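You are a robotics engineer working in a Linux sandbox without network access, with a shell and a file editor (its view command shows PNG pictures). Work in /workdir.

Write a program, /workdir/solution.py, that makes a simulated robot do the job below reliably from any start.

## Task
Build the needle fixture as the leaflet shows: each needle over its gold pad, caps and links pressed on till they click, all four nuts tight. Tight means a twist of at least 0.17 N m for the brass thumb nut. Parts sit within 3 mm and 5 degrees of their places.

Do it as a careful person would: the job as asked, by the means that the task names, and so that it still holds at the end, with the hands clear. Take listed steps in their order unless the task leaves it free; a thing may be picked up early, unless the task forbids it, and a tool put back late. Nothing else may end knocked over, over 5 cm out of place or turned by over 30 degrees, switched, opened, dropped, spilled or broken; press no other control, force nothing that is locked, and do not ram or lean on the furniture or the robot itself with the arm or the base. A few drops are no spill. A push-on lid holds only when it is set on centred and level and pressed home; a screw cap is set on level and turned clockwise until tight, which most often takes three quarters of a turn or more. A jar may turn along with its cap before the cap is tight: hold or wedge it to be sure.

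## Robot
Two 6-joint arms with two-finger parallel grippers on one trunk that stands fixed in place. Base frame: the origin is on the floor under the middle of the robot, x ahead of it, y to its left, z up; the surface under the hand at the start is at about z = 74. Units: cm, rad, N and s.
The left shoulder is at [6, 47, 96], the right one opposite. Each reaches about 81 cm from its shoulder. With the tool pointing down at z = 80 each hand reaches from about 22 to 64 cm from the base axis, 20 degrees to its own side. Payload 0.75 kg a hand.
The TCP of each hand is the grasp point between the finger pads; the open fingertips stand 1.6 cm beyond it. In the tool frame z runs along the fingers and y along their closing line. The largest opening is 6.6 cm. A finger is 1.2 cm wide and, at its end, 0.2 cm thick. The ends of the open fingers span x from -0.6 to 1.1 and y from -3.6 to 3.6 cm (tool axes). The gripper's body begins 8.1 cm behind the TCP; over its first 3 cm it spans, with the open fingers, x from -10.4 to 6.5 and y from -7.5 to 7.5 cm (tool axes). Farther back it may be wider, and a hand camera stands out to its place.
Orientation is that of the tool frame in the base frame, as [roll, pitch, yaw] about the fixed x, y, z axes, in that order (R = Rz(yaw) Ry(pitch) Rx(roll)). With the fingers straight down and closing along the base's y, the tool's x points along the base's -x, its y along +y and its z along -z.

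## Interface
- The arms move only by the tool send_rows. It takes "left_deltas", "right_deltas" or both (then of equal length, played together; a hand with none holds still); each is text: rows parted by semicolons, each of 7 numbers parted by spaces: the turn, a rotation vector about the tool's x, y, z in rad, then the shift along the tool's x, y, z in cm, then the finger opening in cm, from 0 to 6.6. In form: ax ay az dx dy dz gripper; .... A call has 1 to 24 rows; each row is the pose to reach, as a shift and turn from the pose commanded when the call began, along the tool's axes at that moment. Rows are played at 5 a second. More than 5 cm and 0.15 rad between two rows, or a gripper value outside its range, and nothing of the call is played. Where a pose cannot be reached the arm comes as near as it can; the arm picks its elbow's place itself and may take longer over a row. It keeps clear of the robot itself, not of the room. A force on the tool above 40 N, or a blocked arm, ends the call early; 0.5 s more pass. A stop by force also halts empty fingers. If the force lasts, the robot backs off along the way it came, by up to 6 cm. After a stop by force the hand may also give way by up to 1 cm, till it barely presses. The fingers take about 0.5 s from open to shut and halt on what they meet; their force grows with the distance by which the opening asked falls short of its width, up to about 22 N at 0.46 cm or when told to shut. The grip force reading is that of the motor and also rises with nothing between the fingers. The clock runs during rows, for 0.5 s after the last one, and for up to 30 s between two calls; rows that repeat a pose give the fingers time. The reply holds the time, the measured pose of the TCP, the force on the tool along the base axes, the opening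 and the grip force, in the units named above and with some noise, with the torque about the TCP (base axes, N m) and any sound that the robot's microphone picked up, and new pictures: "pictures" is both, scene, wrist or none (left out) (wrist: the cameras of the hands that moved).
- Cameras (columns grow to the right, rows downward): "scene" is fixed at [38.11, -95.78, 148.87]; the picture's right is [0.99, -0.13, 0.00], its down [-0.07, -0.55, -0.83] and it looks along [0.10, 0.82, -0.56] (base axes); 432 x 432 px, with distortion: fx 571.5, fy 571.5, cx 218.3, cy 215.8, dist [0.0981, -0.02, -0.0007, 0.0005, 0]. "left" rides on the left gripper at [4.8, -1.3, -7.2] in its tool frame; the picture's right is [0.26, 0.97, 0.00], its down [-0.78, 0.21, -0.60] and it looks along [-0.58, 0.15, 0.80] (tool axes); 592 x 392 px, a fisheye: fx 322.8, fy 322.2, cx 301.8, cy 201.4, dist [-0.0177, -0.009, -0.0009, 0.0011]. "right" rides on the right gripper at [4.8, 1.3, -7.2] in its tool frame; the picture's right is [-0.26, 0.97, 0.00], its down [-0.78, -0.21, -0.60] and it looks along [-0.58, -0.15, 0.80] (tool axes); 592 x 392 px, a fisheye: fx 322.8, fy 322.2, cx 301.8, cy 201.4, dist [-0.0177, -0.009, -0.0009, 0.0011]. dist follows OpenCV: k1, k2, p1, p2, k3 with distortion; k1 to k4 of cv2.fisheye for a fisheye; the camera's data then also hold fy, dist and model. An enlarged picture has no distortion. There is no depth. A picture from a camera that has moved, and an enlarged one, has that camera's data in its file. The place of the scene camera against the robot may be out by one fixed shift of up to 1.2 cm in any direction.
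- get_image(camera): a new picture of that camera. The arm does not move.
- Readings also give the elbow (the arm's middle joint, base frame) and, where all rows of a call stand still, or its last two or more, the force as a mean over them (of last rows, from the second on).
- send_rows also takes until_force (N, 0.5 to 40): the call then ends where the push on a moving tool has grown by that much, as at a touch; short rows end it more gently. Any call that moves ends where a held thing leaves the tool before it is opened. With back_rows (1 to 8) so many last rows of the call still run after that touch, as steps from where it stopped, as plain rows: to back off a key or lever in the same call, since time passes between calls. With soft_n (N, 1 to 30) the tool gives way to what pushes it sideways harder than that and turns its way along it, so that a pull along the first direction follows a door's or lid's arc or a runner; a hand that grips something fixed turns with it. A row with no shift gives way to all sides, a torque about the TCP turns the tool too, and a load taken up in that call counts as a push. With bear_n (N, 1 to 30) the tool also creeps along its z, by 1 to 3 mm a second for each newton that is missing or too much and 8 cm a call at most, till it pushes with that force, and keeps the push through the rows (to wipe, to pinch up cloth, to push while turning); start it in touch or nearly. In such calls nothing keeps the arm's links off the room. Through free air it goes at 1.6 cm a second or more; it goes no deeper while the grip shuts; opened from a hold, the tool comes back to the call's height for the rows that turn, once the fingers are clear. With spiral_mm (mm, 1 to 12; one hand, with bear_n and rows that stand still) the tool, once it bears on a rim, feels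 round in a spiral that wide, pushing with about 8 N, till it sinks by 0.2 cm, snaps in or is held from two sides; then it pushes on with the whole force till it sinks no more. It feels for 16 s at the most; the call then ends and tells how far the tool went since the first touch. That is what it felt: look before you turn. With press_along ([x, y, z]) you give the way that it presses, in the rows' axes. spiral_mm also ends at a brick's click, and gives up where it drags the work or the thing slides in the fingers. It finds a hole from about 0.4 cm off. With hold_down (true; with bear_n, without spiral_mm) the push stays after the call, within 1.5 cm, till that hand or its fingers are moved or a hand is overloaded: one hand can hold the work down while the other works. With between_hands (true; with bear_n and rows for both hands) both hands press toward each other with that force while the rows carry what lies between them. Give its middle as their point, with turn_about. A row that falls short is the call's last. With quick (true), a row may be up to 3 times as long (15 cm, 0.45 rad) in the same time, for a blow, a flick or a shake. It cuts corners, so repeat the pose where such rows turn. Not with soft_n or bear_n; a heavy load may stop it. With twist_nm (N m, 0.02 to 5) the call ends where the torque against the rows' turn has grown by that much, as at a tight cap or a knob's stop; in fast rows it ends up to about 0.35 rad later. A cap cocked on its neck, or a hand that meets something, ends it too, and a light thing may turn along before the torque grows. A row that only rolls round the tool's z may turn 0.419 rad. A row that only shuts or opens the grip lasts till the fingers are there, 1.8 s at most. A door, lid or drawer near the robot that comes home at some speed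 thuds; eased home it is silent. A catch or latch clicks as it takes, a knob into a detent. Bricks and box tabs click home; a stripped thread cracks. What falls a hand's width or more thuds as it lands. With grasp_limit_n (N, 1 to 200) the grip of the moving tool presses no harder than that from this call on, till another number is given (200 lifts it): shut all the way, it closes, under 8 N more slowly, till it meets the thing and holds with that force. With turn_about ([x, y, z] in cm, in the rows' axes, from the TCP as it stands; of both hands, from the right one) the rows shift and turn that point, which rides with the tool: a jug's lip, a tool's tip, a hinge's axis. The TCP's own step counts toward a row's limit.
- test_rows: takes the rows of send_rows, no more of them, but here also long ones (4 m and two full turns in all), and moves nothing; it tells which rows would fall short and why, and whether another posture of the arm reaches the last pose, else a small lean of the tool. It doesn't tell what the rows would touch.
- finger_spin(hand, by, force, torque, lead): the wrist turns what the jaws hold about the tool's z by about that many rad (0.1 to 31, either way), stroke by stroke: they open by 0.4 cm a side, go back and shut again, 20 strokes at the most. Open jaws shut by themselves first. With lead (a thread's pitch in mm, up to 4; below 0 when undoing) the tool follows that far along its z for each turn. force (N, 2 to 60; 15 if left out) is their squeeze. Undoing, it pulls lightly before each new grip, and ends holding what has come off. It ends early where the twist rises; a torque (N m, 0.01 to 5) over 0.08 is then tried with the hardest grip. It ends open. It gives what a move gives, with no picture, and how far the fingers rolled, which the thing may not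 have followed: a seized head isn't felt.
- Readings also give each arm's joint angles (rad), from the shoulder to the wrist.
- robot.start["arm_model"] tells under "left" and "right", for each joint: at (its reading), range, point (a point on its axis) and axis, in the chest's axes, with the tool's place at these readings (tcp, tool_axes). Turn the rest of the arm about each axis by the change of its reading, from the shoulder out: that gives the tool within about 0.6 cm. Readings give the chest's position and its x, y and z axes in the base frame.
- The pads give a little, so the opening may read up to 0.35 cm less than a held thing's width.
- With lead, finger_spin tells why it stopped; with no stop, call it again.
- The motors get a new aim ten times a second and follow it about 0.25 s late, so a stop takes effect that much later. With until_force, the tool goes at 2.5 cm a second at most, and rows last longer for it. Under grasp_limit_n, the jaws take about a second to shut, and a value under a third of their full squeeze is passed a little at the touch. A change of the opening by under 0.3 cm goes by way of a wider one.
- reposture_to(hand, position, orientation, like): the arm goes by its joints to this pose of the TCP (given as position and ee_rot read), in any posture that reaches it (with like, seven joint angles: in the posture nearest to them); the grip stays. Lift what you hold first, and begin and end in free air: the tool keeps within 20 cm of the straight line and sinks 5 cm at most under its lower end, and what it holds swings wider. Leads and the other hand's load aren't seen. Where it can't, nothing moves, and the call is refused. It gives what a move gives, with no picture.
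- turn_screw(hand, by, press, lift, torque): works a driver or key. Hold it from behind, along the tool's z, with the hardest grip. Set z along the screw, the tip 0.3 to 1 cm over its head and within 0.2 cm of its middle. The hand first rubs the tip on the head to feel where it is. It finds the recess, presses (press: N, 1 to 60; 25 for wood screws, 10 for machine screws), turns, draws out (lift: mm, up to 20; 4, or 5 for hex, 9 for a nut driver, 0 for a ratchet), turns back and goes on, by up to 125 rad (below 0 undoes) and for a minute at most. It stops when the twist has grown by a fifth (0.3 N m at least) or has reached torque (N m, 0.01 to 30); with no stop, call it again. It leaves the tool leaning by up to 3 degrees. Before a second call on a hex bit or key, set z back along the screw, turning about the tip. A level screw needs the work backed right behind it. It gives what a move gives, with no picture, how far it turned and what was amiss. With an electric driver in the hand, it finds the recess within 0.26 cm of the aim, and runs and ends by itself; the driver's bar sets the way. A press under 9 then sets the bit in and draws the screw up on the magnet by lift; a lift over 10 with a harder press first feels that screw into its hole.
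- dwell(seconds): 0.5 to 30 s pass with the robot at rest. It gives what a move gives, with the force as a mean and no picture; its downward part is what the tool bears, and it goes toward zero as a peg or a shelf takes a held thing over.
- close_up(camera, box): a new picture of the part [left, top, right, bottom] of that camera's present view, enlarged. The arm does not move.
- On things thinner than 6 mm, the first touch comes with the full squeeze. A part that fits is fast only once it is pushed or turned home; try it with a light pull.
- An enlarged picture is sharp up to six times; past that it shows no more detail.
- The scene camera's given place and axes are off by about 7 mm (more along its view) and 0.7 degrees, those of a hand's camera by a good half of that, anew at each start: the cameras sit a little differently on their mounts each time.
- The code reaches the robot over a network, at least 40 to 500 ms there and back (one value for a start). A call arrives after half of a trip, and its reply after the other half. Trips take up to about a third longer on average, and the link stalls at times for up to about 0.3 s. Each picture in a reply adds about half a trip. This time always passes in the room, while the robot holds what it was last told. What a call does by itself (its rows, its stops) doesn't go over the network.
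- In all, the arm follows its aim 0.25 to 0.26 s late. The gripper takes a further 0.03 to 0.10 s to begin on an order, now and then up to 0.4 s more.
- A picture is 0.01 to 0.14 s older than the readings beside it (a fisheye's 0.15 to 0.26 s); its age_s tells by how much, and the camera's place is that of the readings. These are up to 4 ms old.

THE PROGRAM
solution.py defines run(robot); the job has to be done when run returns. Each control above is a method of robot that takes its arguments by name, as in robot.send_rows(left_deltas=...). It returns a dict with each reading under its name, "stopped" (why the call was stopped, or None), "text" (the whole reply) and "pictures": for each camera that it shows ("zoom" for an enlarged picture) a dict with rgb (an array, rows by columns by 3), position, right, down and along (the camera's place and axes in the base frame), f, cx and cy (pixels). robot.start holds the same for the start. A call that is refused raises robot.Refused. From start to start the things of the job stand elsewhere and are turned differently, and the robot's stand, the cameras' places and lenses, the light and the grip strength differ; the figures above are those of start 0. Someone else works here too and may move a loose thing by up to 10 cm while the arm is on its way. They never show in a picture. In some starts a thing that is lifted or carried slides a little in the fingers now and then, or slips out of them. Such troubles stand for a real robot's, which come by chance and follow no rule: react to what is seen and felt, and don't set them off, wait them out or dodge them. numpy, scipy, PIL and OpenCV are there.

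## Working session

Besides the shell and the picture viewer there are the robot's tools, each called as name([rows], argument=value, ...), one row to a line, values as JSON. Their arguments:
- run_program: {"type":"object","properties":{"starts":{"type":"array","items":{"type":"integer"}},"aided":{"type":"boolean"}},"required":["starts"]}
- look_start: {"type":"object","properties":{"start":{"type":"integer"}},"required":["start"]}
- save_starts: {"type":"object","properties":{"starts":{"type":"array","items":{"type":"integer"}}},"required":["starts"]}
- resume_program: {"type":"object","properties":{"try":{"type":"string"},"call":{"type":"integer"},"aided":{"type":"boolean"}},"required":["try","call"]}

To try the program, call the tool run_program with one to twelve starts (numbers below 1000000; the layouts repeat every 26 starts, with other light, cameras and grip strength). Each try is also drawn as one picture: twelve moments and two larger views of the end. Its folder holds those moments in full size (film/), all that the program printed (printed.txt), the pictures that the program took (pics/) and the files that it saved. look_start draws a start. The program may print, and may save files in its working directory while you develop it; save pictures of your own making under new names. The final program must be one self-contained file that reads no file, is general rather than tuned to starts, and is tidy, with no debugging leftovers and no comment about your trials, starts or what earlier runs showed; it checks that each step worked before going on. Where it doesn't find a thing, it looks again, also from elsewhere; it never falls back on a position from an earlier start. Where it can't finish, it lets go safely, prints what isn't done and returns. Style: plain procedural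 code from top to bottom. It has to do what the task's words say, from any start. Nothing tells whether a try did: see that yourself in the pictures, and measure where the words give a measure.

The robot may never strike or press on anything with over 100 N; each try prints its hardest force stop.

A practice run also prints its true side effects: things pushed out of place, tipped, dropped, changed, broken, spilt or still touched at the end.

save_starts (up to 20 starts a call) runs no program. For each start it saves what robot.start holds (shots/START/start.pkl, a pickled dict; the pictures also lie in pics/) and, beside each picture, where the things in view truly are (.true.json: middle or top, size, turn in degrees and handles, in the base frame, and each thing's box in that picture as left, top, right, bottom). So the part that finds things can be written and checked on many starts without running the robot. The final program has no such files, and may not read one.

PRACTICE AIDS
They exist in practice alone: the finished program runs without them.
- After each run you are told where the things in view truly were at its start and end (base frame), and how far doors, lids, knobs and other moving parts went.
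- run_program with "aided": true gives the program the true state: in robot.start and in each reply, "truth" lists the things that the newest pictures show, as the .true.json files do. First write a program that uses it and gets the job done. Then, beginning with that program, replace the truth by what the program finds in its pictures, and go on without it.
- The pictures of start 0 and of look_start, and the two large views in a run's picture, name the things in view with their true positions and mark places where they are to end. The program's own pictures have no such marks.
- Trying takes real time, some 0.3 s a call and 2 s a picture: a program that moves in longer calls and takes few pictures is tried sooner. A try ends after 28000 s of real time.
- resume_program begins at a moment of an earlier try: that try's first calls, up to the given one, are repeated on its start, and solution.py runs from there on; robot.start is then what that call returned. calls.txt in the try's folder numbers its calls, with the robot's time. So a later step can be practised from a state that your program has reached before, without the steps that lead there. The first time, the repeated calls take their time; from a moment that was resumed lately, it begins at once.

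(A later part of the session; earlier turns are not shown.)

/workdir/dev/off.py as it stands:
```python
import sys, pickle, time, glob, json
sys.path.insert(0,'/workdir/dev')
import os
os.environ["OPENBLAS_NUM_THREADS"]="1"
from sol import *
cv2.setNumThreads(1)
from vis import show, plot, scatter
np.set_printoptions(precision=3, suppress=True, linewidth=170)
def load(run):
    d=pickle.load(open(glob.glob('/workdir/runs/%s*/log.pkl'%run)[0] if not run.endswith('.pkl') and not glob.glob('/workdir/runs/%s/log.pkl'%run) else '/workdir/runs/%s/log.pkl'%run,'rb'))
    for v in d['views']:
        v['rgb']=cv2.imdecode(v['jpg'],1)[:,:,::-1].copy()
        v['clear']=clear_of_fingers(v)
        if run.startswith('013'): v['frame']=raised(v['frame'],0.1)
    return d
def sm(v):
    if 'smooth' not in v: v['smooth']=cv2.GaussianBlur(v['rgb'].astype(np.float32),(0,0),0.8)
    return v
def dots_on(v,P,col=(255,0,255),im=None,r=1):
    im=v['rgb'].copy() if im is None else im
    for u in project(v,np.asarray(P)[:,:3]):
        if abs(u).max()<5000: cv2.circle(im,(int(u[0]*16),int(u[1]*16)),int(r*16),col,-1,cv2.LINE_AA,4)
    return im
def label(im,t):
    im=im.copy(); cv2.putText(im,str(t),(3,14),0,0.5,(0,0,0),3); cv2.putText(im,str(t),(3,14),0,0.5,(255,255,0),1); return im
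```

```bash
cd /workdir; cat src/50_shapes*; cat dev/hook.py dev/n.sh
```

```text
# ---------------------------------------------------------------- shapes

def circle(x, y, z, radius):
    angle = np.linspace(0, 2 * np.pi, int(np.clip(radius * 40, 4, 48)), endpoint=False)
    return np.c_[x + radius * np.cos(angle), y + radius * np.sin(angle), z + 0 * angle,
                 -np.sin(angle), np.cos(angle), 0 * angle]


def rectangle(x, y, z, half_x, half_y):
    corners = [(x + i * half_x, y + j * half_y, z) for i, j in ((1, 1), (-1, 1), (-1, -1), (1, -1), (1, 1))]
    return np.concatenate([line(a, b, 0.25, 0.1) for a, b in zip(corners, corners[1:])])


@cache
def outline(mark):
    return circle(*mark) if len(mark) == 4 else rectangle(*mark)


def solid_edges(solid, eye):
    x, y, bottom, top, *size = solid
    if len(size) == 1:
        toward = np.arctan2(eye[1] - y, eye[0] - x)
        spread = np.arccos(min(1.0, size[0] / (np.hypot(eye[0] - x, eye[1] - y) + 1e-9)))
        posts = [(x + size[0] * np.cos(a), y + size[0] * np.sin(a)) for a in (toward + spread, toward - spread)]
    else:
        posts = [(x + i * size[0], y + j * size[1]) for i in (-1, 1) for j in (-1, 1)]
    side_on = np.hypot(eye[0] - x, eye[1] - y) / np.linalg.norm(eye - [x, y, top])
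    edges = [line((*post, bottom), (*post, top), 0.15 / side_on, 0.1) for post in posts if (top - bottom) * side_on > 0.3]
    return np.concatenate(edges + [outline((x, y, z, *size)) for z in (top, bottom)])


def hidden(points, eye, solids, grow=-0.02):
    """Which points lie behind or in one of the solids, seen from eye."""
    way = eye - points
    way[np.abs(way) < 1e-9] = 1e-9
    out = np.zeros(len(points), bool)
    for x, y, bottom, top, *size in solids:
        at = points - [x, y, (bottom + top) / 2]
        half = np.array([size[0], size[-1], (top - bottom) / 2]) + grow
        ends = np.array([(-half - at) / way, (half - at) / way])
        enter, leave = ends.min(axis=0).max(axis=1), ends.max(axis=0).min(axis=1)
        if len(size) == 1:
            a, b = (way[:, :2] ** 2).sum(axis=1), (way[:, :2] * at[:, :2]).sum(axis=1)
            root = np.sqrt(np.maximum(b * b - a * ((at[:, :2] ** 2).sum(axis=1) - half[0] ** 2), 0))
            enter, leave = np.maximum(enter, (-b - root) / a), np.minimum(leave, (-b + root) / a)
        out |= np.maximum(enter, 0) < leave
    return out


def edges_from(shape, pose, eye):
    """Points with directions on those edges of a shape at pose that can be seen from eye."""
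    eye = apply(inv(pose), eye)
    edges = np.concatenate([solid_edges(solid, eye) for solid in shape["solids"]]
                           + [outline(mark) for mark in shape["marks"]])
    edges = edges[~hidden(edges[:, :3], eye, shape["solids"])]
    return np.c_[apply(pose, edges[:, :3]), edges[:, 3:] @ pose[:3, :3].T]


@cache
def filling(solid, share, spacing):
    """Points that fill the inner share of a solid."""
    x, y, bottom, top, *size = solid
    half = np.array([size[0], size[-1], (top - bottom) / 2]) * share
    points = np.stack(np.meshgrid(*[np.linspace(-h, h, int(2 * h / spacing) + 2) for h in half]), axis=3).reshape(-1, 3)
    if len(size) == 1:
        points[:, :2] *= np.minimum(1, half[0] / (np.linalg.norm(points[:, :2], axis=1, keepdims=True) + 1e-9))
    return points + [x, y, (bottom + top) / 2]


def body_of(shape, spacing=0.4):
    return np.concatenate([filling(solid, 1.0, spacing) for solid in shape["solids"]])


def core_of(shape):
    """Points that show in the shape's own colour from any side."""
    bulky = [solid for solid in shape["solids"] if solid[-1] > 0.25]
    return np.concatenate([filling(solid, 0.7, 1.0) for solid in bulky])


def middle_of(shape):
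    body = body_of(shape, 20.0)
    return (body.min(axis=0) + body.max(axis=0)) / 2


def radius_of(shape):
    return np.linalg.norm(body_of(shape) - middle_of(shape), axis=1).max()


def run_on(shape, pose, edges):
    """The shape's lengthwise edges drawn on past its ends, where none should show."""
    axis, ends = pose[:3, 0], body_of(shape)[:, 0]
    long = edges[np.abs(edges[:, 3:] @ axis) > 0.999]
    moved = np.concatenate([long + np.r_[way * 0.4 * np.ptp(ends) * axis, 0, 0, 0] for way in (-1, 1)])
    along = (moved[:, :3] - pose[:3, 3]) @ axis
    return moved[((along < ends.min() - 0.3) | (along > ends.max() + 0.3)) & (shape["period"] > 0)]


def resting(shape, rest):
    """The shape's pose as it lies on or over the table, its middle over the origin."""
    T = frame(R=rot([0, rest[1], 0]) @ rot([rest[0], 0, 0]))
    middle = apply(T, middle_of(shape))
    return shifted(T, [-middle[0], -middle[1], TABLE + rest[2] - apply(T, body_of(shape))[:, 2].min()])


# ---------------------------------------------------------------- a shape's place in pictures

def likeness(image, colour):
    """From 1 where the picture has that colour to 0 where it clearly has not."""
    red, green, blue = np.log(image.astype(np.float32) + 10).transpose(2, 0, 1)
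    values = (red - green, blue - green, np.maximum(np.maximum(red, green), blue))
    off = sum(np.abs(np.clip(value, low, high) - value) for value, (low, high) in zip(values, COLOURS[colour]))
    return np.clip(1 - off / 0.12, 0, 1)


def edge_field(image):
    """Each pixel's edge as a vector at twice its angle, of a length that saturates at 1."""
    level = np.sqrt(cv2.GaussianBlur(image.astype(np.float32), (0, 0), 0.6) + 20)
    du, dv = cv2.Sobel(level, -1, 1, 0), cv2.Sobel(level, -1, 0, 1)
    field = np.dstack([(du * du - dv * dv).sum(axis=2), 2 * (du * dv).sum(axis=2)])
    strength = np.linalg.norm(field, axis=2, keepdims=True)
    return field / (strength + (1.0 + 2.0 * np.sqrt(np.percentile(strength, 30))) ** 2)


def doubled(directions):
    """What edge_field shows along lines that run in these directions."""
    angle = 2 * np.arctan2(directions[:, 1], directions[:, 0])
    return -np.c_[np.cos(angle), np.sin(angle)]


def balanced(expected):
    """Weights that add up to 1 and keep edges of one direction from outvoting the rest."""
    weights = np.exp(6 * (expected @ expected.T - 1)).sum(axis=1) ** -0.7
    return weights / weights.sum()


def evidence(view, colour):
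    """Edges and colour in one picture, blank where fingers are."""
    layers = np.dstack([edge_field(view["rgb"]), likeness(view["rgb"], colour) - 0.5])
    return (layers * (view["clear"] > 0.008)[..., None]).astype(np.float32)


def spot(view, shape, rest, centre, radius):
    """Likely poses of a shape that rests so, within radius of centre, each with a score."""
    pose = resting(shape, rest)
    edges = edges_from(shape, pose, np.array([0.01, 0.01, 1000.0]))
    blanks = run_on(shape, pose, edges)
    scale = np.clip(32 / radius_of(shape), 5, 8)
    half = int(radius_of(shape) * scale) + 2
    low = np.asarray(centre)[:2] - radius - half / scale
    _, pixels = from_above(view, low, low + 2 * (radius + half / scale), np.median(edges[:, 2]), scale)
    shrink = np.median(np.linalg.norm(np.diff(pixels[::8], axis=1), axis=2))
    flat = {"rgb": sample(softened(view, 0.4 * shrink), pixels), "clear": sample(view["clear"], pixels)}
    layers = cv2.GaussianBlur(evidence(flat, shape["colour"]), (0, 0), 0.7)
    rows, columns = np.nonzero(layers[half:-half, half:-half, 2] > 0.2)
    if len(rows) < 12:
        return []
    first = np.maximum([rows.min() - half, columns.min() - half], 0)
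    layers = layers[first[0]:rows.max() + 3 * half, first[1]:columns.max() + 3 * half]
    size = [fft.next_fast_len(n, real=True) for n in layers.shape[:2]]
    spectrum = fft.rfft2(layers.transpose(2, 0, 1), size)
    period = shape["period"] if rest[0] % np.pi == 0 and rest[1] % np.pi == 0 else 2 * np.pi
    score = np.zeros(np.subtract(layers.shape[:2], 2 * half), np.float32)
    turn = score.copy()
    core, weights = apply(pose, core_of(shape)), balanced(doubled(edges[:, 3:]))
    for yaw in np.linspace(0, period, int(period * radius_of(shape) * scale / 2.2) + 1, endpoint=False):
        R, kernel = rot_z(yaw), np.zeros((2 * half + 1, 2 * half + 1, 3), np.float32)
        expected = np.c_[doubled((edges[:, 3:] @ R.T)[:, 1::-1]), np.zeros(len(edges))]
        for points, values in ((edges[:, :3], expected * weights[:, None]), (core, np.array([0, 0, 0.3 / len(core)]))):
            i, j = half - np.round((points @ R.T)[:, :2] * scale).astype(int).T
            np.add.at(kernel, (i, j), values)
        match = fft.irfft2((spectrum * fft.rfft2(kernel.transpose(2, 0, 1), size)).sum(axis=0), size)
        match = match[2 * half:len(layers), 2 * half:layers.shape[1]]
        turn[match > score] = yaw
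        score = np.maximum(score, match)
    found = []
    for i, j in np.argwhere((score == cv2.dilate(score, np.ones((7, 7)))) & (score > 0.38)):
        R = rot_z(turn[i, j])
        spots = ((blanks[:, :3] @ R.T)[:, :2] * scale + [i + half, j + half])[:, ::-1]
        found.append((score[i, j] - running_on(layers, spots, (blanks[:, 3:] @ R.T)[:, 1::-1]),
                      flat_frame(*(low + (first + [i, j] + half) / scale), 0, turn[i, j]) @ pose))
    return found


def running_on(layers, pixels, directions):
    """The penalty for edges that show along these blank lines."""
    if not len(pixels):
        return 0.0
    return 0.5 * max(0.0, (sample(layers, pixels[None])[0, :, :2] * doubled(directions)).sum(axis=1).mean())


def pixel_motion(view, points, centre):
    """Pixels of points, and how they move with a shift and a turn about centre."""
    pixels = project(view, points)
    by_shift = np.stack([project(view, points + 1e-3 * e) - pixels for e in np.eye(3)], axis=2) / 1e-3
    return pixels, np.concatenate([by_shift, np.cross((points - centre)[:, None], by_shift)], axis=2)


def nudged(pose, centre, step):
    R = rot(step[3:])
    return frame(centre + R @ (pose[:3, 3] - centre) + step[:3], R @ pose[:3, :3])


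def agreement(cut, layers, shape, pose, steps):
    """How well edges and colour agree with the shape at each of some steps away from pose."""
    centre = apply(pose, middle_of(shape))
    edges = edges_from(shape, pose, cut["frame"][:3, 3])
    pixels, motion = pixel_motion(cut, np.r_[edges[:, :3], apply(pose, core_of(shape))], centre)
    count = len(edges)
    expected = doubled((motion[:count, :, :3] @ edges[:, 3:, None])[..., 0])
    seen = sample(layers, pixels + (steps @ motion.reshape(-1, 6).T).reshape(len(steps), -1, 2))
    clear = shown(cut, pixels, 0.008)
    weights = balanced(expected)
    return ((seen[:, :count, :2] * expected).sum(axis=2) @ weights / max(clear[:count] @ weights, cut["least"]),
            seen[:, count:, 2].sum(axis=1) / max(clear[count:].sum(), 0.4 * (len(pixels) - count)) + 0.5)


def hunt(cuts, shape, pose, spread, blurs=(3.0, 3.0, 2.0, 1.2, 1.2, 0.6), count=250):
    """A random search that closes in on the pose that agrees best; spread may be a matrix."""
    root = np.diag(spread) if np.ndim(spread) == 1 else spread
    for blur in blurs:
        steps = RANDOM.normal(size=(count, len(root))) @ root
        steps[0] = 0
        score = 0
        for cut in cuts:
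            if blur not in cut:
                cut[blur] = cv2.GaussianBlur(cut["layers"], (0, 0), blur)
            edges, colour = agreement(cut, cut[blur], shape, pose, steps)
            score = score + edges + 0.25 * colour
        best = steps[np.argsort(-score)[:count // 14]]
        step = best[:count // 40].mean(axis=0)
        pose = nudged(pose, apply(pose, middle_of(shape)), step)
        root = np.linalg.qr(np.r_[(best - step) / np.sqrt(len(best)), 0.3 * root], mode="r")
    return pose


def fit(cuts, shape, pose, prior, spread, reaches=(5, 3, 2, 2)):
    """Lays the shape's edges on those of the pictures, within spread of the pose prior; spread may be a matrix."""
    middle, root = middle_of(shape), np.diag(spread) if np.ndim(spread) == 1 else spread
    for reach in reaches:
        centre = apply(pose, middle)
        off = np.r_[centre - apply(prior, middle), rot_vector(pose[:3, :3] @ prior[:3, :3].T)] @ np.linalg.pinv(root)
        rows, gaps = [], []
        for cut in cuts:
            edges = edges_from(shape, pose, cut["frame"][:3, 3])
            found_at, across, found = find_edges(cut, edges, reach)
            pixels, motion = pixel_motion(cut, edges[:, :3], centre)
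            found &= shown(cut, pixels, 0.008)
            rows.append((across[:, None] @ motion)[found, 0] @ root.T)
            gaps.append(((found_at - pixels) * across).sum(axis=1)[found])
        rows, gaps, step = np.concatenate(rows), np.concatenate(gaps), np.zeros(len(root))
        for _ in range(4):
            weight = 2.0 / np.sqrt((1 + ((gaps - rows @ step) / (reach / 4)) ** 2) * (1 + len(gaps) / len(cuts)))
            step = np.linalg.lstsq(np.r_[rows * weight[:, None], np.eye(len(root))], np.r_[gaps * weight, -off], rcond=None)[0]
        pose = nudged(pose, centre, step @ root)
    return pose


def cuts_around(views, shape, pose, extra, scale):
    cuts = [cut_out(view, apply(pose, middle_of(shape)), radius_of(shape) + extra, scale) for view in views]
    return [dict(cut, layers=evidence(cut, shape["colour"])) for cut in cuts]


def rate(cuts, shape, pose):
    """The share of the shape's edges, and of its colour, that the pictures show."""
    return np.mean([agreement(cut, cut["layers"], shape, pose, np.zeros((1, 6))) for cut in cuts], axis=0)[:, 0]


def merit_of(views, kind, pose):
    """How sure it is that a part lies at pose: its edges and colour show, end where it ends, and it is borne."""
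    shape = SHAPES[kind]
    cuts = cuts_around(views, shape, pose, 0.8 * radius_of(shape), np.clip(100 / radius_of(shape), 18, 30))
    shares = np.array([rate([cut], shape, pose) for cut in cuts])
    merit = shares[:, 0].mean() - 0.8 * max(0.0, 0.5 - shares[:, 1].max())
    for cut in cuts:
        blanks = run_on(shape, pose, edges_from(shape, pose, cut["frame"][:3, 3]))
        pixels = project(cut, blanks[:, :3])
        merit -= running_on(cut["layers"], pixels, project(cut, blanks[:, :3] + 0.01 * blanks[:, 3:]) - pixels) / len(cuts)
    lowest = apply(pose, body_of(shape))[:, 2].min() - TABLE
    steep = abs(pose[2, 0]) - 0.72 if "arm" in kind else 0.0
    return merit - 0.2 * max(0.0, -0.5 - lowest, lowest - 5.5, 5 * steep)


def rolled(pose, angle):
    """A needle arm's pose turned about its bar."""
    return pose @ frame((0, 0, 0.44), rot([angle, 0, 0])) @ frame((0, 0, -0.44))


def best_of(cuts, shape, poses):
    return max(poses, key=lambda pose: rate(cuts, shape, pose) @ [1, 0.3])


def make_out(views, kind, guesses, slack, depth=0.0, tilt=0.0):
    """The pose of a part that agrees best with the views, from some guesses."""
    shape = SHAPES[kind]
    scale = np.clip(75 / radius_of(shape), 14, 28)
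    cuts = cuts_around(views, shape, guesses[0], 2.5 * slack + depth + 1.0, scale)
    turn = 0.08 if shape["period"] or lean_of(guesses[0]) > 0.3 else 0.0
    search = np.array([slack, slack, depth, tilt, tilt, turn])
    rough = best_of(cuts, shape, [hunt(cuts, shape, guess, search) for guess in guesses])
    cuts = cuts_around(views, shape, rough, 0.4, 1.6 * scale)
    return fit(cuts, shape, rough, guesses[0], search * [10, 10, 2, 2, 2, 5] + [0, 0, 0.07, 0.003, 0.003, 0])


def make_out_arm(views, kind, guess, rolls):
    """The same for a needle arm, which may lie at any height and slant and on any side."""
    shape = SHAPES[kind]
    middle = apply(guess, middle_of(shape))
    back = (views[0]["frame"][:3, 3] - middle) / (views[0]["frame"][2, 3] - middle[2])
    cuts = cuts_around(views, shape, guess, 3.0, 11)
    search = np.r_[np.diag([0.3, 0.3, 0.1, 0.2, 0.2, 0.08]), [np.r_[0.5 * back, 0, 0, 0]]]
    flipped = nudged(guess, middle, np.array([0, 0, 0, 0, 0, np.pi]))
    starts = [shifted(pose, height * back) for pose in (guess, flipped) for height in (0.0, 1.0)]
    rough = best_of(cuts, shape, [hunt(cuts, shape, start, search) for start in starts])
    cuts = cuts_around(views, shape, rough, 1.6, 22)
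    poses = []
    for angle in np.linspace(0, 2 * np.pi, rolls, endpoint=False):
        search = np.r_[np.diag([0.12, 0.12, 0.12, 0.03, 0.03, 0.02]), [np.r_[0, 0, 0, 0.25 * rough[:3, 0]]]]
        pose = hunt(cuts, shape, rolled(rough, angle), search, (3.0, 2.0, 1.2, 0.6))
        poses.append(fit(cuts, shape, pose, pose, np.array([1, 1, 1, 0.3, 0.3, 0.3])))
    return max(poses, key=lambda pose: rate(cuts, shape, pose) @ [1, 0.3] + 0.02 * pose[2, 2])


import resource, pickle, time, traceback, copy
np.set_printoptions(precision=2, suppress=True, linewidth=250)
LOG = []
TAG = [""]
TIMES = {}
NOTES = []
BENCH = []
SPY = []
SNAP = {}
T0 = time.time()
class Spy:
    def __init__(self, robot):
        self._r = robot; self.start = robot.start; self.Refused = robot.Refused; self.last = robot.start; self.calls = 0
    def __getattr__(self, name):
        f = getattr(self._r, name)
        def g(**k):
            if time.time() - T0 > LIMIT[0]: raise TimeoutError("time")
            t = time.time(); r = f(**k); self.last = r; self.calls += 1
            e = TIMES.setdefault(name, [0, 0.0]); e[0] += 1; e[1] += time.time() - t
            for l in r["text"].split("\n"):
                if l.startswith("heard"): note("   ", l)
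            return r
        return g
LIMIT = [7000]
def note(*a):
    NOTES.append("%4d %4d " % (SPY[0].calls if SPY else 0, time.time() - T0) + " ".join(str(x) for x in a))
SENT = []
_send = send
def send(robot, arm, steps, grips, **o):
    aim = arm["aim"] @ step_frame(np.array(steps[-1], float)); r = _send(robot, arm, steps, grips, **o); s = arm["side"]
    SENT.append(dict(call=robot.calls, side=s, tag=TAG[0], q=arm["q"], cmd=read_joints(arm, aim, arm["q"]), tip=true_tip(arm), w=arm["width"], stopped=r,
                     F=np.r_[arm["reply"][s + "_contact_force"], arm["reply"][s + "_moment"]]))
    return r
_print = print
def print(*a):
    if not str(a[0]).startswith("Trying"): _print(*[str(x)[:200] for x in a])
_look = look
def look(robot, arm, *a, **k):
    view = _look(robot, arm, *a, **k)
    rec = {x: y for x, y in view.items() if x not in ("smooth", "rgb", "clear")}
    rec.update(jpg=cv2.imencode(".jpg", view["rgb"][:, :, ::-1], [cv2.IMWRITE_JPEG_QUALITY, 93])[1], side=arm["side"], tag=TAG[0], n=len(LOG),
               truth=robot.last.get("truth"), call=robot.calls, held=copy.deepcopy(arm["held"]), plate=np.array(BENCH[0].get("plate", np.eye(4))))
    view["n"] = len(LOG)
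    LOG.append(rec)
    return view
_look_down = look_down
def look_down(robot, arm, target, turn=0.0):
    view = _look_down(robot, arm, target, turn)
    if view is not None: LOG[-1]["target"] = target
    return view
NAME={'board nest':'nest','red test board':'board','steel pillar':'pillar','white retaining cap':'cap','brass thumb nut':'nut'}
def kind_of(n): return NAME.get(n,n.replace('needle ','').replace('supply ',''))
def truth_of(robot, kind):
    th = robot.last.get("truth") or []
    b = [t for t in th if t["name"] == "fixture base"]
    if not b: return ""
    P = inv(flat_frame(b[0]["centre"][0], b[0]["centre"][1], 75.1, np.radians(b[0]["yaw"] + 90)))
    out = [apply(P, t["centre"]).round(2) for t in th if kind_of(t["name"]) == kind]
    return "truth " + " ".join(str(c) for c in out if abs(c[0]) < 9 and abs(c[1]) < 11)
def st(arm):
    r = arm["reply"]; s = arm["side"]
    return "w %.2f F %s Mz %.2f %s" % (arm["width"], np.array(r[s + "_contact_force"]).round(0), r[s + "_moment"][2], (r["stopped"] or "")[:60])
def plain(bench):
    return copy.deepcopy(dict(bench, arms=[{k: v for k, v in a.items() if k != "reply"} for a in bench["arms"]], placed=bench.get("placed") and dict(bench["placed"], arm=bench["placed"]["arm"]["side"])))
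import zlib
def checkpoint(bench):
    if SPY: SNAP[SPY[0].calls] = zlib.compress(pickle.dumps(plain(bench)), 3)
def snapshot(bench):
    SNAP["ready"] = plain(bench)
_run = run
def run(robot):
    robot = Spy(robot); SPY.append(robot)
    try:
        _run(robot)
    except Exception:
        note("CRASH", traceback.format_exc()); print("CRASH", traceback.format_exc()[-400:])
    print("troubles", sum("TROUBLE" in n for n in NOTES), "cpu", round(time.process_time()), "wall", round(time.time() - T0), "MB", resource.getrusage(0).ru_maxrss // 1024)
    open("notes.txt", "w").write("\n".join(NOTES) + "\n")
    pickle.dump(dict(views=LOG, bench=plain(BENCH[0]), snap=SNAP, sent=SENT, truth=robot.start.get("truth")), open("log.pkl", "wb"))
#!/bin/bash
# n.sh run/start from to [filter-out]
awk -v a=$2 -v b=$3 '$1>=a && $1<=b' /workdir/runs/${1/\//_start}/notes.txt | grep -v -E "${4:-^$}" | sed -E 's/^ *([0-9]+) +[0-9]+/\1/; s/  +/ /g; s/\[ /[/g; s/ \]/]/g; s/stopped in row//; s/\(the readings.*//; s/; the commanded pose.*//' | cut -c1-${W:-150}
```

```bash
cd /workdir; grep -n "fit nut\|FITTED\|TROUBLE" runs/020_start1/notes.txt | tail -40 | cut -c1-140; cat dev/c1.py
```

```text
24: 112  463 TROUBLE the fingers didn't get hold of the nest
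41: 134  529 FITTED nest
67: 164  599 FITTED board
117: 246  843 TROUBLE stopped in row 24 (right hand): the held thing left the tool; the commanded pose is now the measured one
140: 290  968 TROUBLE stopped in row 12 (right hand): the held thing left the tool; the commanded pose is now the measured one
145: 309 1013 TROUBLE stopped in row 9 (right hand): the held thing left the tool; the commanded pose is now the measured one
150: 328 1058 TROUBLE stopped in row 10 (right hand): the held thing left the tool; the commanded pose is now the measured one
155: 341 1092 TROUBLE stopped in row 11 (right hand): the held thing left the tool; the commanded pose is now the measured one
160: 354 1126 TROUBLE stopped in row 13 (right hand): the held thing left the tool; the commanded pose is now the measured one
186: 405 1262 FITTED cap
215: 437 1341 FITTED cap
246: 471 1419 FITTED red link
275: 509 1515 FITTED black link
292: 529 1567 FITTED pillar
309: 548 1615 FITTED pillar
326: 569 1673 FITTED pillar
356: 603 1752 FITTED pillar
374: 626 1810 FITTED red arm
401: 663 1903 FITTED yellow arm
428: 704 2021 FITTED green arm
455: 744 2132 FITTED black arm
522: 851 2647 TROUBLE the nut isn't in place
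530: 859 2670 TROUBLE stopped in row 8 (right hand): the held thing left the tool; the commanded pose is now the measured one
591: 938 2982 TROUBLE the nut won't go in
644: 996 3232 TROUBLE the nut won't go in
701:1062 3511 TROUBLE the nut won't go in
754:1121 3748 TROUBLE the nut won't go in
805:1176 3955 TROUBLE the nut won't go in
860:1237 4212 TROUBLE the nut won't go in
911:1295 4452 TROUBLE the nut won't go in
969:1361 4734 TROUBLE the nut won't go in
978:1373 4767 TROUBLE stopped in row 5 (right hand): the held thing left the tool; the commanded pose is now the measured one
993:1402 4844 TROUBLE stopped in row 6 (right hand): the held thing left the tool; the commanded pose is now the measured one
1000:1422 4888 TROUBLE stopped in row 5 (right hand): the held thing left the tool; the commanded pose is now the measured one
from off import *
run,side,a,b=sys.argv[1],sys.argv[2],int(sys.argv[3]),int(sys.argv[4])
d=pickle.load(open('/workdir/runs/%s/log.pkl'%run.replace('/','_start'),'rb'))
calls=open('/workdir/runs/%s/calls.txt'%run.replace('/','_start')).read().split('\n')
S={s['call']:s for s in d['sent']}
arm=[x for x in d['bench']['arms'] if x['side']==side][0]
for c in range(a,b+1):
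    if c in S:
        s=S[c]
        if s['side']==side: print(c,((s['cmd']-s['q'])*1e3).round(0),'mid',((lead(arm,s['q'],0)-s['q'])*1e3)[1].round(0),s['tip'][:3,3].round(2),'q5 %.2f'%s['q'][5],s['w'],s['F'].round(2),(s['stopped'] or '')[30:55])
    else: print(c,[l for l in calls if l.split(' ')[0].strip(':.')==str(c)][:1][0][:60])
```

```bash
cd /workdir; grep -n "direct nut" runs/020_start{0,5,9,4}/notes.txt | cut -c1-100; ls runs/020_start0 | head; tail -5 runs/020_start0/calls.txt | cut -c1-300
```

```text
runs/020_start0/notes.txt:451: 649 1918 direct nut 0.5
runs/020_start0/notes.txt:497: 708 2181 direct nut 0.5
runs/020_start0/notes.txt:534: 758 2414 direct nut 0.5
runs/020_start0/notes.txt:585: 831 2749 direct nut 2.1
runs/020_start5/notes.txt:433: 661 1931 direct nut 0.5
runs/020_start5/notes.txt:502: 762 2438 direct nut inf
runs/020_start5/notes.txt:511: 774 2475 direct nut 0.5
runs/020_start5/notes.txt:569: 865 2966 direct nut inf
runs/020_start5/notes.txt:578: 877 3001 direct nut 0.5
runs/020_start5/notes.txt:611: 922 3244 direct nut inf
runs/020_start5/notes.txt:620: 937 3291 direct nut 0.5
runs/020_start9/notes.txt:532: 781 2280 direct nut 0.5
runs/020_start9/notes.txt:573: 834 2543 direct nut 0.5
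runs/020_start9/notes.txt:619: 903 2897 direct nut 0.7
runs/020_start9/notes.txt:656: 953 3168 direct nut 0.7
runs/020_start4/notes.txt:480: 705 1997 direct nut 0.5
calls.txt
film
film.png
log.pkl
notes.txt
pics
printed.txt
solution.py
894 1864.0 s send_rows
895 1864.9 s reposture_to
896 1868.2 s send_rows
897 1868.3 s close_up
898 1871.7 s send_rows
```

```bash
cd /workdir; dev/n.sh 020/0 649 760 "settle"; cd dev; python3 c1.py 020/0 left 662 706
```

```text
649 dots #129 36 [0.01 0.04 -0.02] [-0. -0.1 0.]
649 check #129 0.71 [0.03 -0.06 -0.] [0. -0. 0.] truth [2.21 -5.18 2.2]
649 FITTED black arm
649 direct nut 0.5
649 take nut right [33.6 -26.2 74.9] lean 0 w 2.38 cost 0.0
651 seen #130 0.82 [-0.01 -0.02 -0.] [0. 0. 0.]
654 at grip [-0.03 0.02 0.02]
655 shut 2.23 of 2.38
659 dots #131 28 [0.01 -0.04 0.01] [-0. 0.1 0.]
659 in hand #131 [0.71 0.65 0.64 0.63] w 2.23 [-0.05 -0.01 0.01 0. -0.3 0.]
663 dots #132 22 [0.09 0.08 0.] [-0.1 0.2 -0.]
663 in hand #132 [0.72 0.67 0.66 0.6] w 2.23 [-0.04 -0.01 0.01 0. -0.3 0.]
663 off [-0.09 -0.11 1.12]
670 dots #133 22 [-0.02 -0.04 0.02] [-0.2 0.3 -0.]
670 in hand #133 [0.71 0.67 0.66 0.61] w 2.23 [-0.04 0. 0.01 0. -0.3 0.]
670 off [-0.05 0.07 1.03]
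671 sink to 0.45 [-0.01 0.11 0.58] w 2.26 F [14. 13. 4.] Mz 0.04 
672 stroke slow 0 q5 2.74 z 0.35 w 2.26 F [-1. -1. -1.] Mz 0.05 
673 regrip [-0.04 0.03 0.52]
674 -> [0.02 0.01 -0.02]
676 stroke slow 0 q5 2.74 z -0.11 w 2.27 F [2. 2. -0.] Mz 0.04 
677 regrip [0.16 0.13 0.27]
678 -> [0.16 0.13 0.27]
680 stroke slow 0 q5 2.75 z 0.17 w 2.24 F [-7. -7. 0.] Mz 0.03 
681 regrip [0.07 0.18 0.25]
682 -> [0.01 0.09 0.14]
684 stroke slow 0 q5 2.74 z -0.07 w 2.25 F [13. 12. 0.] Mz 0.07 
685 regrip [0.2 0.06 0.08]
686 -> [-0.14 -0.19 -0.31]
688 stroke slow 0 q5 2.74 z -0.39 w 2.30 F [10. 8. 1.] Mz 0.03 
689 regrip [0.05 -0.07 -0.19]
691 stroke slow 0 q5 2.75 z -0.23 w 2.23 F [-8. -7. 0.] Mz 0.06 
692 regrip [0.04 -0.13 -0.29]
693 -> [-0.08 0.16 -0.01]
695 stroke slow 0 q5 2.74 z -0.07 w 2.31 F [4. 4. -0.] Mz 0.06 
696 regrip [0.06 -0.15 -0.3]
697 -> [-0.08 -0.05 -0.02]
699 stroke slow 0 q5 -0.92 z -0.00 w 2.25 F [-5. -2. 0.] Mz -0.09  7 (right hand): the torque grew by the amount
700 regrip [0.09 -0.09 0.04]
702 stroke slow 1 q5 1.26 z 0.23 w 2.24 F [-5. -3. -0.] Mz -0.13  9 (right hand): the torque grew by the amount
708 dots #134 25 [0.23 -0.2 0.01] [0.1 0. -0.9]
708 check #134 0.83 [0.01 0.03 -0.] [0. -0. 0.] truth [5.34 7.17 4.3]
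708 FITTED nut
708 direct nut 0.5
708 take nut right [38.2 -28.7 74.9] lean 0 w 2.38 cost 0.0
710 seen #135 0.81 [0.09 -0.1 -0.] [-0. -0. 0.]
713 at grip [-0.04 0.01 0.01]
714 shut 2.32 of 2.38
717 dots #136 19 [0. -0. 0.] [0. 0.1 0.]
717 in hand #136 [0.68 0.65 0.64 0.57] w 2.32 [0.08 -0.01 0. 0. 0.2 0.]
724 dots #137 10 [0.01 0. 0.04] [-0.2 -0.2 -0.1]
724 in hand #137 [0.59 0.57 0.55 0.55] w 2.32 [0.07 -0.01 0. 0. 0.2 0.]
724 off [0.04 0.05 1.38]
725 sink to 0.45 [0.01 0.05 0.58] w 2.32 F [-6. -4. 2.] Mz 0.02 
726 stroke slow 0 q5 2.75 z 0.33 w 2.32 F [-4. -4. 5.] Mz 0.05 
727 regrip [0.05 0.05 0.25]
729 stroke slow 0 q5 2.74 z 0.16 w 2.25 F [-4. -4. -1.] Mz 0.01 
730 regrip [0.02 0.03 0.2]
732 stroke slow 0 q5 2.75 z 0.13 w 2.30 F [1. 0. 0.] Mz 0.01 
733 regrip [0.12 0.05 0.21]
734 -> [-0.11 -0.01 -0.01]
736 stroke slow 0 q5 2.74 z -0.07 w 2.25 F [-0. 0. 0.] Mz 0.05 
737 regrip [0.03 -0.02 -0.02]
739 stroke slow 0 q5 2.74 z -0.08 w 2.30 F [1. 0. -0.] Mz 0.01 
740 regrip [-0.04 -0.07 -0.07]
742 stroke slow 0 q5 2.74 z -0.14 w 2.25 F [5. 3. -0.] Mz 0.01 
743 regrip [0.08 0.05 0.07]
745 stroke slow 0 q5 2.74 z -0.02 w 2.26 F [3. 2. -1.] Mz 0.02 
746 regrip [0.14 0.09 0.03]
748 stroke slow 0 q5 -1.16 z 0.01 w 2.27 F [-5. -3. 0.] Mz -0.16  6 (right hand): the torque grew by the amount
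749 regrip [0.07 -0.24 -0.]
750 -> [-0.04 0.38 0.04]
752 stroke slow 1 q5 1.03 z 0.16 w 2.29 F [0. -0. -0.] Mz -0.11  7 (right hand): the torque grew by the amount
758 dots #138 30 [0.06 -0. 0.02] [0.1 0. 0.]
758 check #138 0.79 [0.01 0.02 0.] [0. -0. 0.] truth [5.21 7.24 4.3]
758 FITTED nut
758 direct nut 0.5
758 take nut right [32.9 -30.8 74.9] lean 0 w 2.38 cost 0.0
760 seen #139 0.80 [0.08 -0.12 -0.] [0. 0. 0.]
663 663 1328.3 s close_up
670 670 1336.8 s close_up
706 706 1429.3 s reposture_to
```

```bash
cd /workdir; dev/n.sh 020/1 744 860 "settle"; cd dev; python3 c1.py 020/1 left 758 850
```

```text
744 dots #150 33 [0.06 0.03 0.02] [0. -0. -0.]
744 check #150 0.66 [-0.03 -0.07 0.] [0. -0. 0.5] truth [2.12 -5.28 2.2]
744 FITTED black arm
744 direct nut 1.6
744 take nut right [54.9 -13.5 74.9] lean 0 w 2.38 cost 0.0
746 seen #151 0.84 [0.01 -0.03 -0.] [-0. 0. 0.]
749 at grip [0.11 -0.12 -0.11]
750 shut 2.29 of 2.38
753 dots #152 28 [0.01 -0.03 0.04] [0.1 0.1 0.1]
753 in hand #152 [0.74 0.68 0.67 0.64] w 2.29 [0.12 -0.08 -0.11 0. -0.1 -0.]
757 dots #153 23 [-0.03 -0.04 -0.07] [-0. 0.2 -0.]
757 in hand #153 [0.7 0.67 0.66 0.55] w 2.29 [0.12 -0.08 -0.11 0. -0.1 -0.]
757 off [-0.01 0.01 1.]
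758 sink to 0.45 [0.06 0.08 0.61] w 2.29 F [-10. -11. 2.] Mz -0.04 
759 stroke slow 0 q5 2.74 z 0.17 w 2.27 F [-12. -15. 0.] Mz 0.01 
760 regrip [0.03 0.1 0.02]
762 stroke slow 0 q5 2.74 z -0.08 w 2.31 F [11. 14. 2.] Mz 0.03 
763 regrip [-0. 0.1 0.06]
765 stroke slow 0 q5 2.74 z -0.06 w 2.26 F [9. 9. -0.] Mz 0.06 
766 regrip [0.01 0.04 -0.15]
768 stroke slow 0 q5 2.74 z -0.15 w 2.26 F [13. 15. 1.] Mz 0.03 
769 regrip [-0.05 0.03 -0.06]
771 stroke slow 0 q5 2.74 z -0.12 w 2.28 F [-8. -10. -0.] Mz 0.05 
772 regrip [0.02 0.04 -0.18]
774 stroke slow 0 q5 2.75 z -0.16 w 2.27 F [3. 4. -1.] Mz 0.06 
775 regrip [-0.14 -0.06 -0.5]
776 -> [-0.08 -0. -0.12]
778 stroke slow 0 q5 2.74 z -0.17 w 2.32 F [7. 10. -0.] Mz 0.09 
779 regrip [-0.12 -0.11 -0.45]
780 -> [-0.07 -0.07 -0.14]
782 stroke slow 0 q5 0.05 z -0.02 w 2.26 F [-8. -9. -1.] Mz -0.10  9 (right hand): the torque grew by the amount
783 regrip [-0.15 -0.1 -0.21]
784 -> [0.36 0.5 0.59]
786 stroke slow 1 q5 1.57 z 0.73 w 0.00 F [-1. -2. -0.] Mz -0.03  12 (right hand): the held thing left the tool
787 regrip [1.87 -0.94 1.18]
788 -> [0.04 0.17 0.77]
797 dots #155 18 [-1.64 -1.24 0.01] [-0. 0.3 2.2]
797 check #155 0.85 [-0.01 0.02 -0.02] [0. -0. 0.] truth 
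798 regrip [0.2 0.38 3.]
799 -> [0.02 0.07 -0.04]
801 stroke slow 0 q5 -0.37 z -0.17 w 2.29 F [-6. -6. 0.] Mz -0.11  3 (right hand): the torque grew by the amount
802 regrip [-0.1 0.02 -0.15]
804 stroke slow 1 q5 2.67 z 0.48 w 0.01 F [-2. -3. -0.] Mz -0.03  23 (right hand): the held thing left the tool
805 regrip [-1.23 1.07 0.52]
806 -> [-1.24 0.98 0.51]
815 dots #157 39 [1.97 0.45 0.03] [0.1 0. -5.9]
815 check #157 0.84 [0.03 0.02 -0.04] [0. -0. 0.] truth 
816 regrip [0.08 0.28 2.7]
817 -> [-0.02 0.04 -0.02]
819 stroke slow 0 q5 -0.36 z -0.28 w 2.23 F [4. 3. 5.] Mz -0.21  3 (right hand): the torque grew by the amount
820 regrip [-0.09 -0.2 -0.29]
821 -> [0.36 0.65 1.]
823 stroke slow 1 q5 1.26 z 1.08 w 0.00 F [-8. -8. -0.] Mz -0.05  10 (right hand): the held thing left the tool
824 regrip [1.83 -0.56 1.21]
825 -> [0.22 0.45 1.39]
833 dots #158 23 [-0.3 0.15 0.03] [0.1 0. 1.]
833 check #158 0.83 [0.01 0.03 -0.02] [-0. -0. 0.] truth 
834 regrip [0.01 0.13 2.63]
835 -> [0.02 0.06 -0.14]
837 stroke slow 0 q5 -0.39 z -0.19 w 2.29 F [-4. -5. 5.] Mz -0.04  3 (right hand): the torque grew by the amount
838 regrip [0.06 -0.04 -0.31]
839 -> [0.39 0.6 0.85]
841 stroke slow 1 q5 1.67 z 0.81 w 0.03 F [-2. -2. 0.] Mz -0.02  13 (right hand): the held thing left the tool
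842 regrip [1.95 -0.95 0.81]
843 -> [1.13 -0.23 1.39]
851 dots #159 23 [-0.3 0.2 0.02] [0.1 0.1 1.3]
851 check #159 0.84 [0.01 0.03 -0.02] [-0. -0. 0.] truth 
851 TROUBLE the nut isn't in place
851 direct nut inf
851 relay cost 10.2
851 take nut right [65.7 -16.5 74.9] lean 43 w 2.38 cost 5.8
853 seen #160 0.82 [-0.07 0.05 -0.01] [-0. 0. 0.]
856 at grip [0.07 -0.04 0.04]
857 shut 2.31 of 2.38
858 put nut [51. -15.5 74.] lean 0 cost 2.1
859 TROUBLE  8 (right hand): the held thing left the tool
860 direct nut inf
860 relay cost 1.2
860 take nut left [32.6 13.8 74.9] lean 0 w 2.38 cost 0.0
793 793 1603.8 s reposture_to
796 796 1610.9 s close_up
797 797 1611.2 s close_up
811 811 1645.6 s reposture_to
814 814 1652.5 s close_up
815 815 1652.9 s close_up
830 830 1681.5 s reposture_to
833 833 1688.4 s close_up
848 848 1716.7 s reposture_to
```

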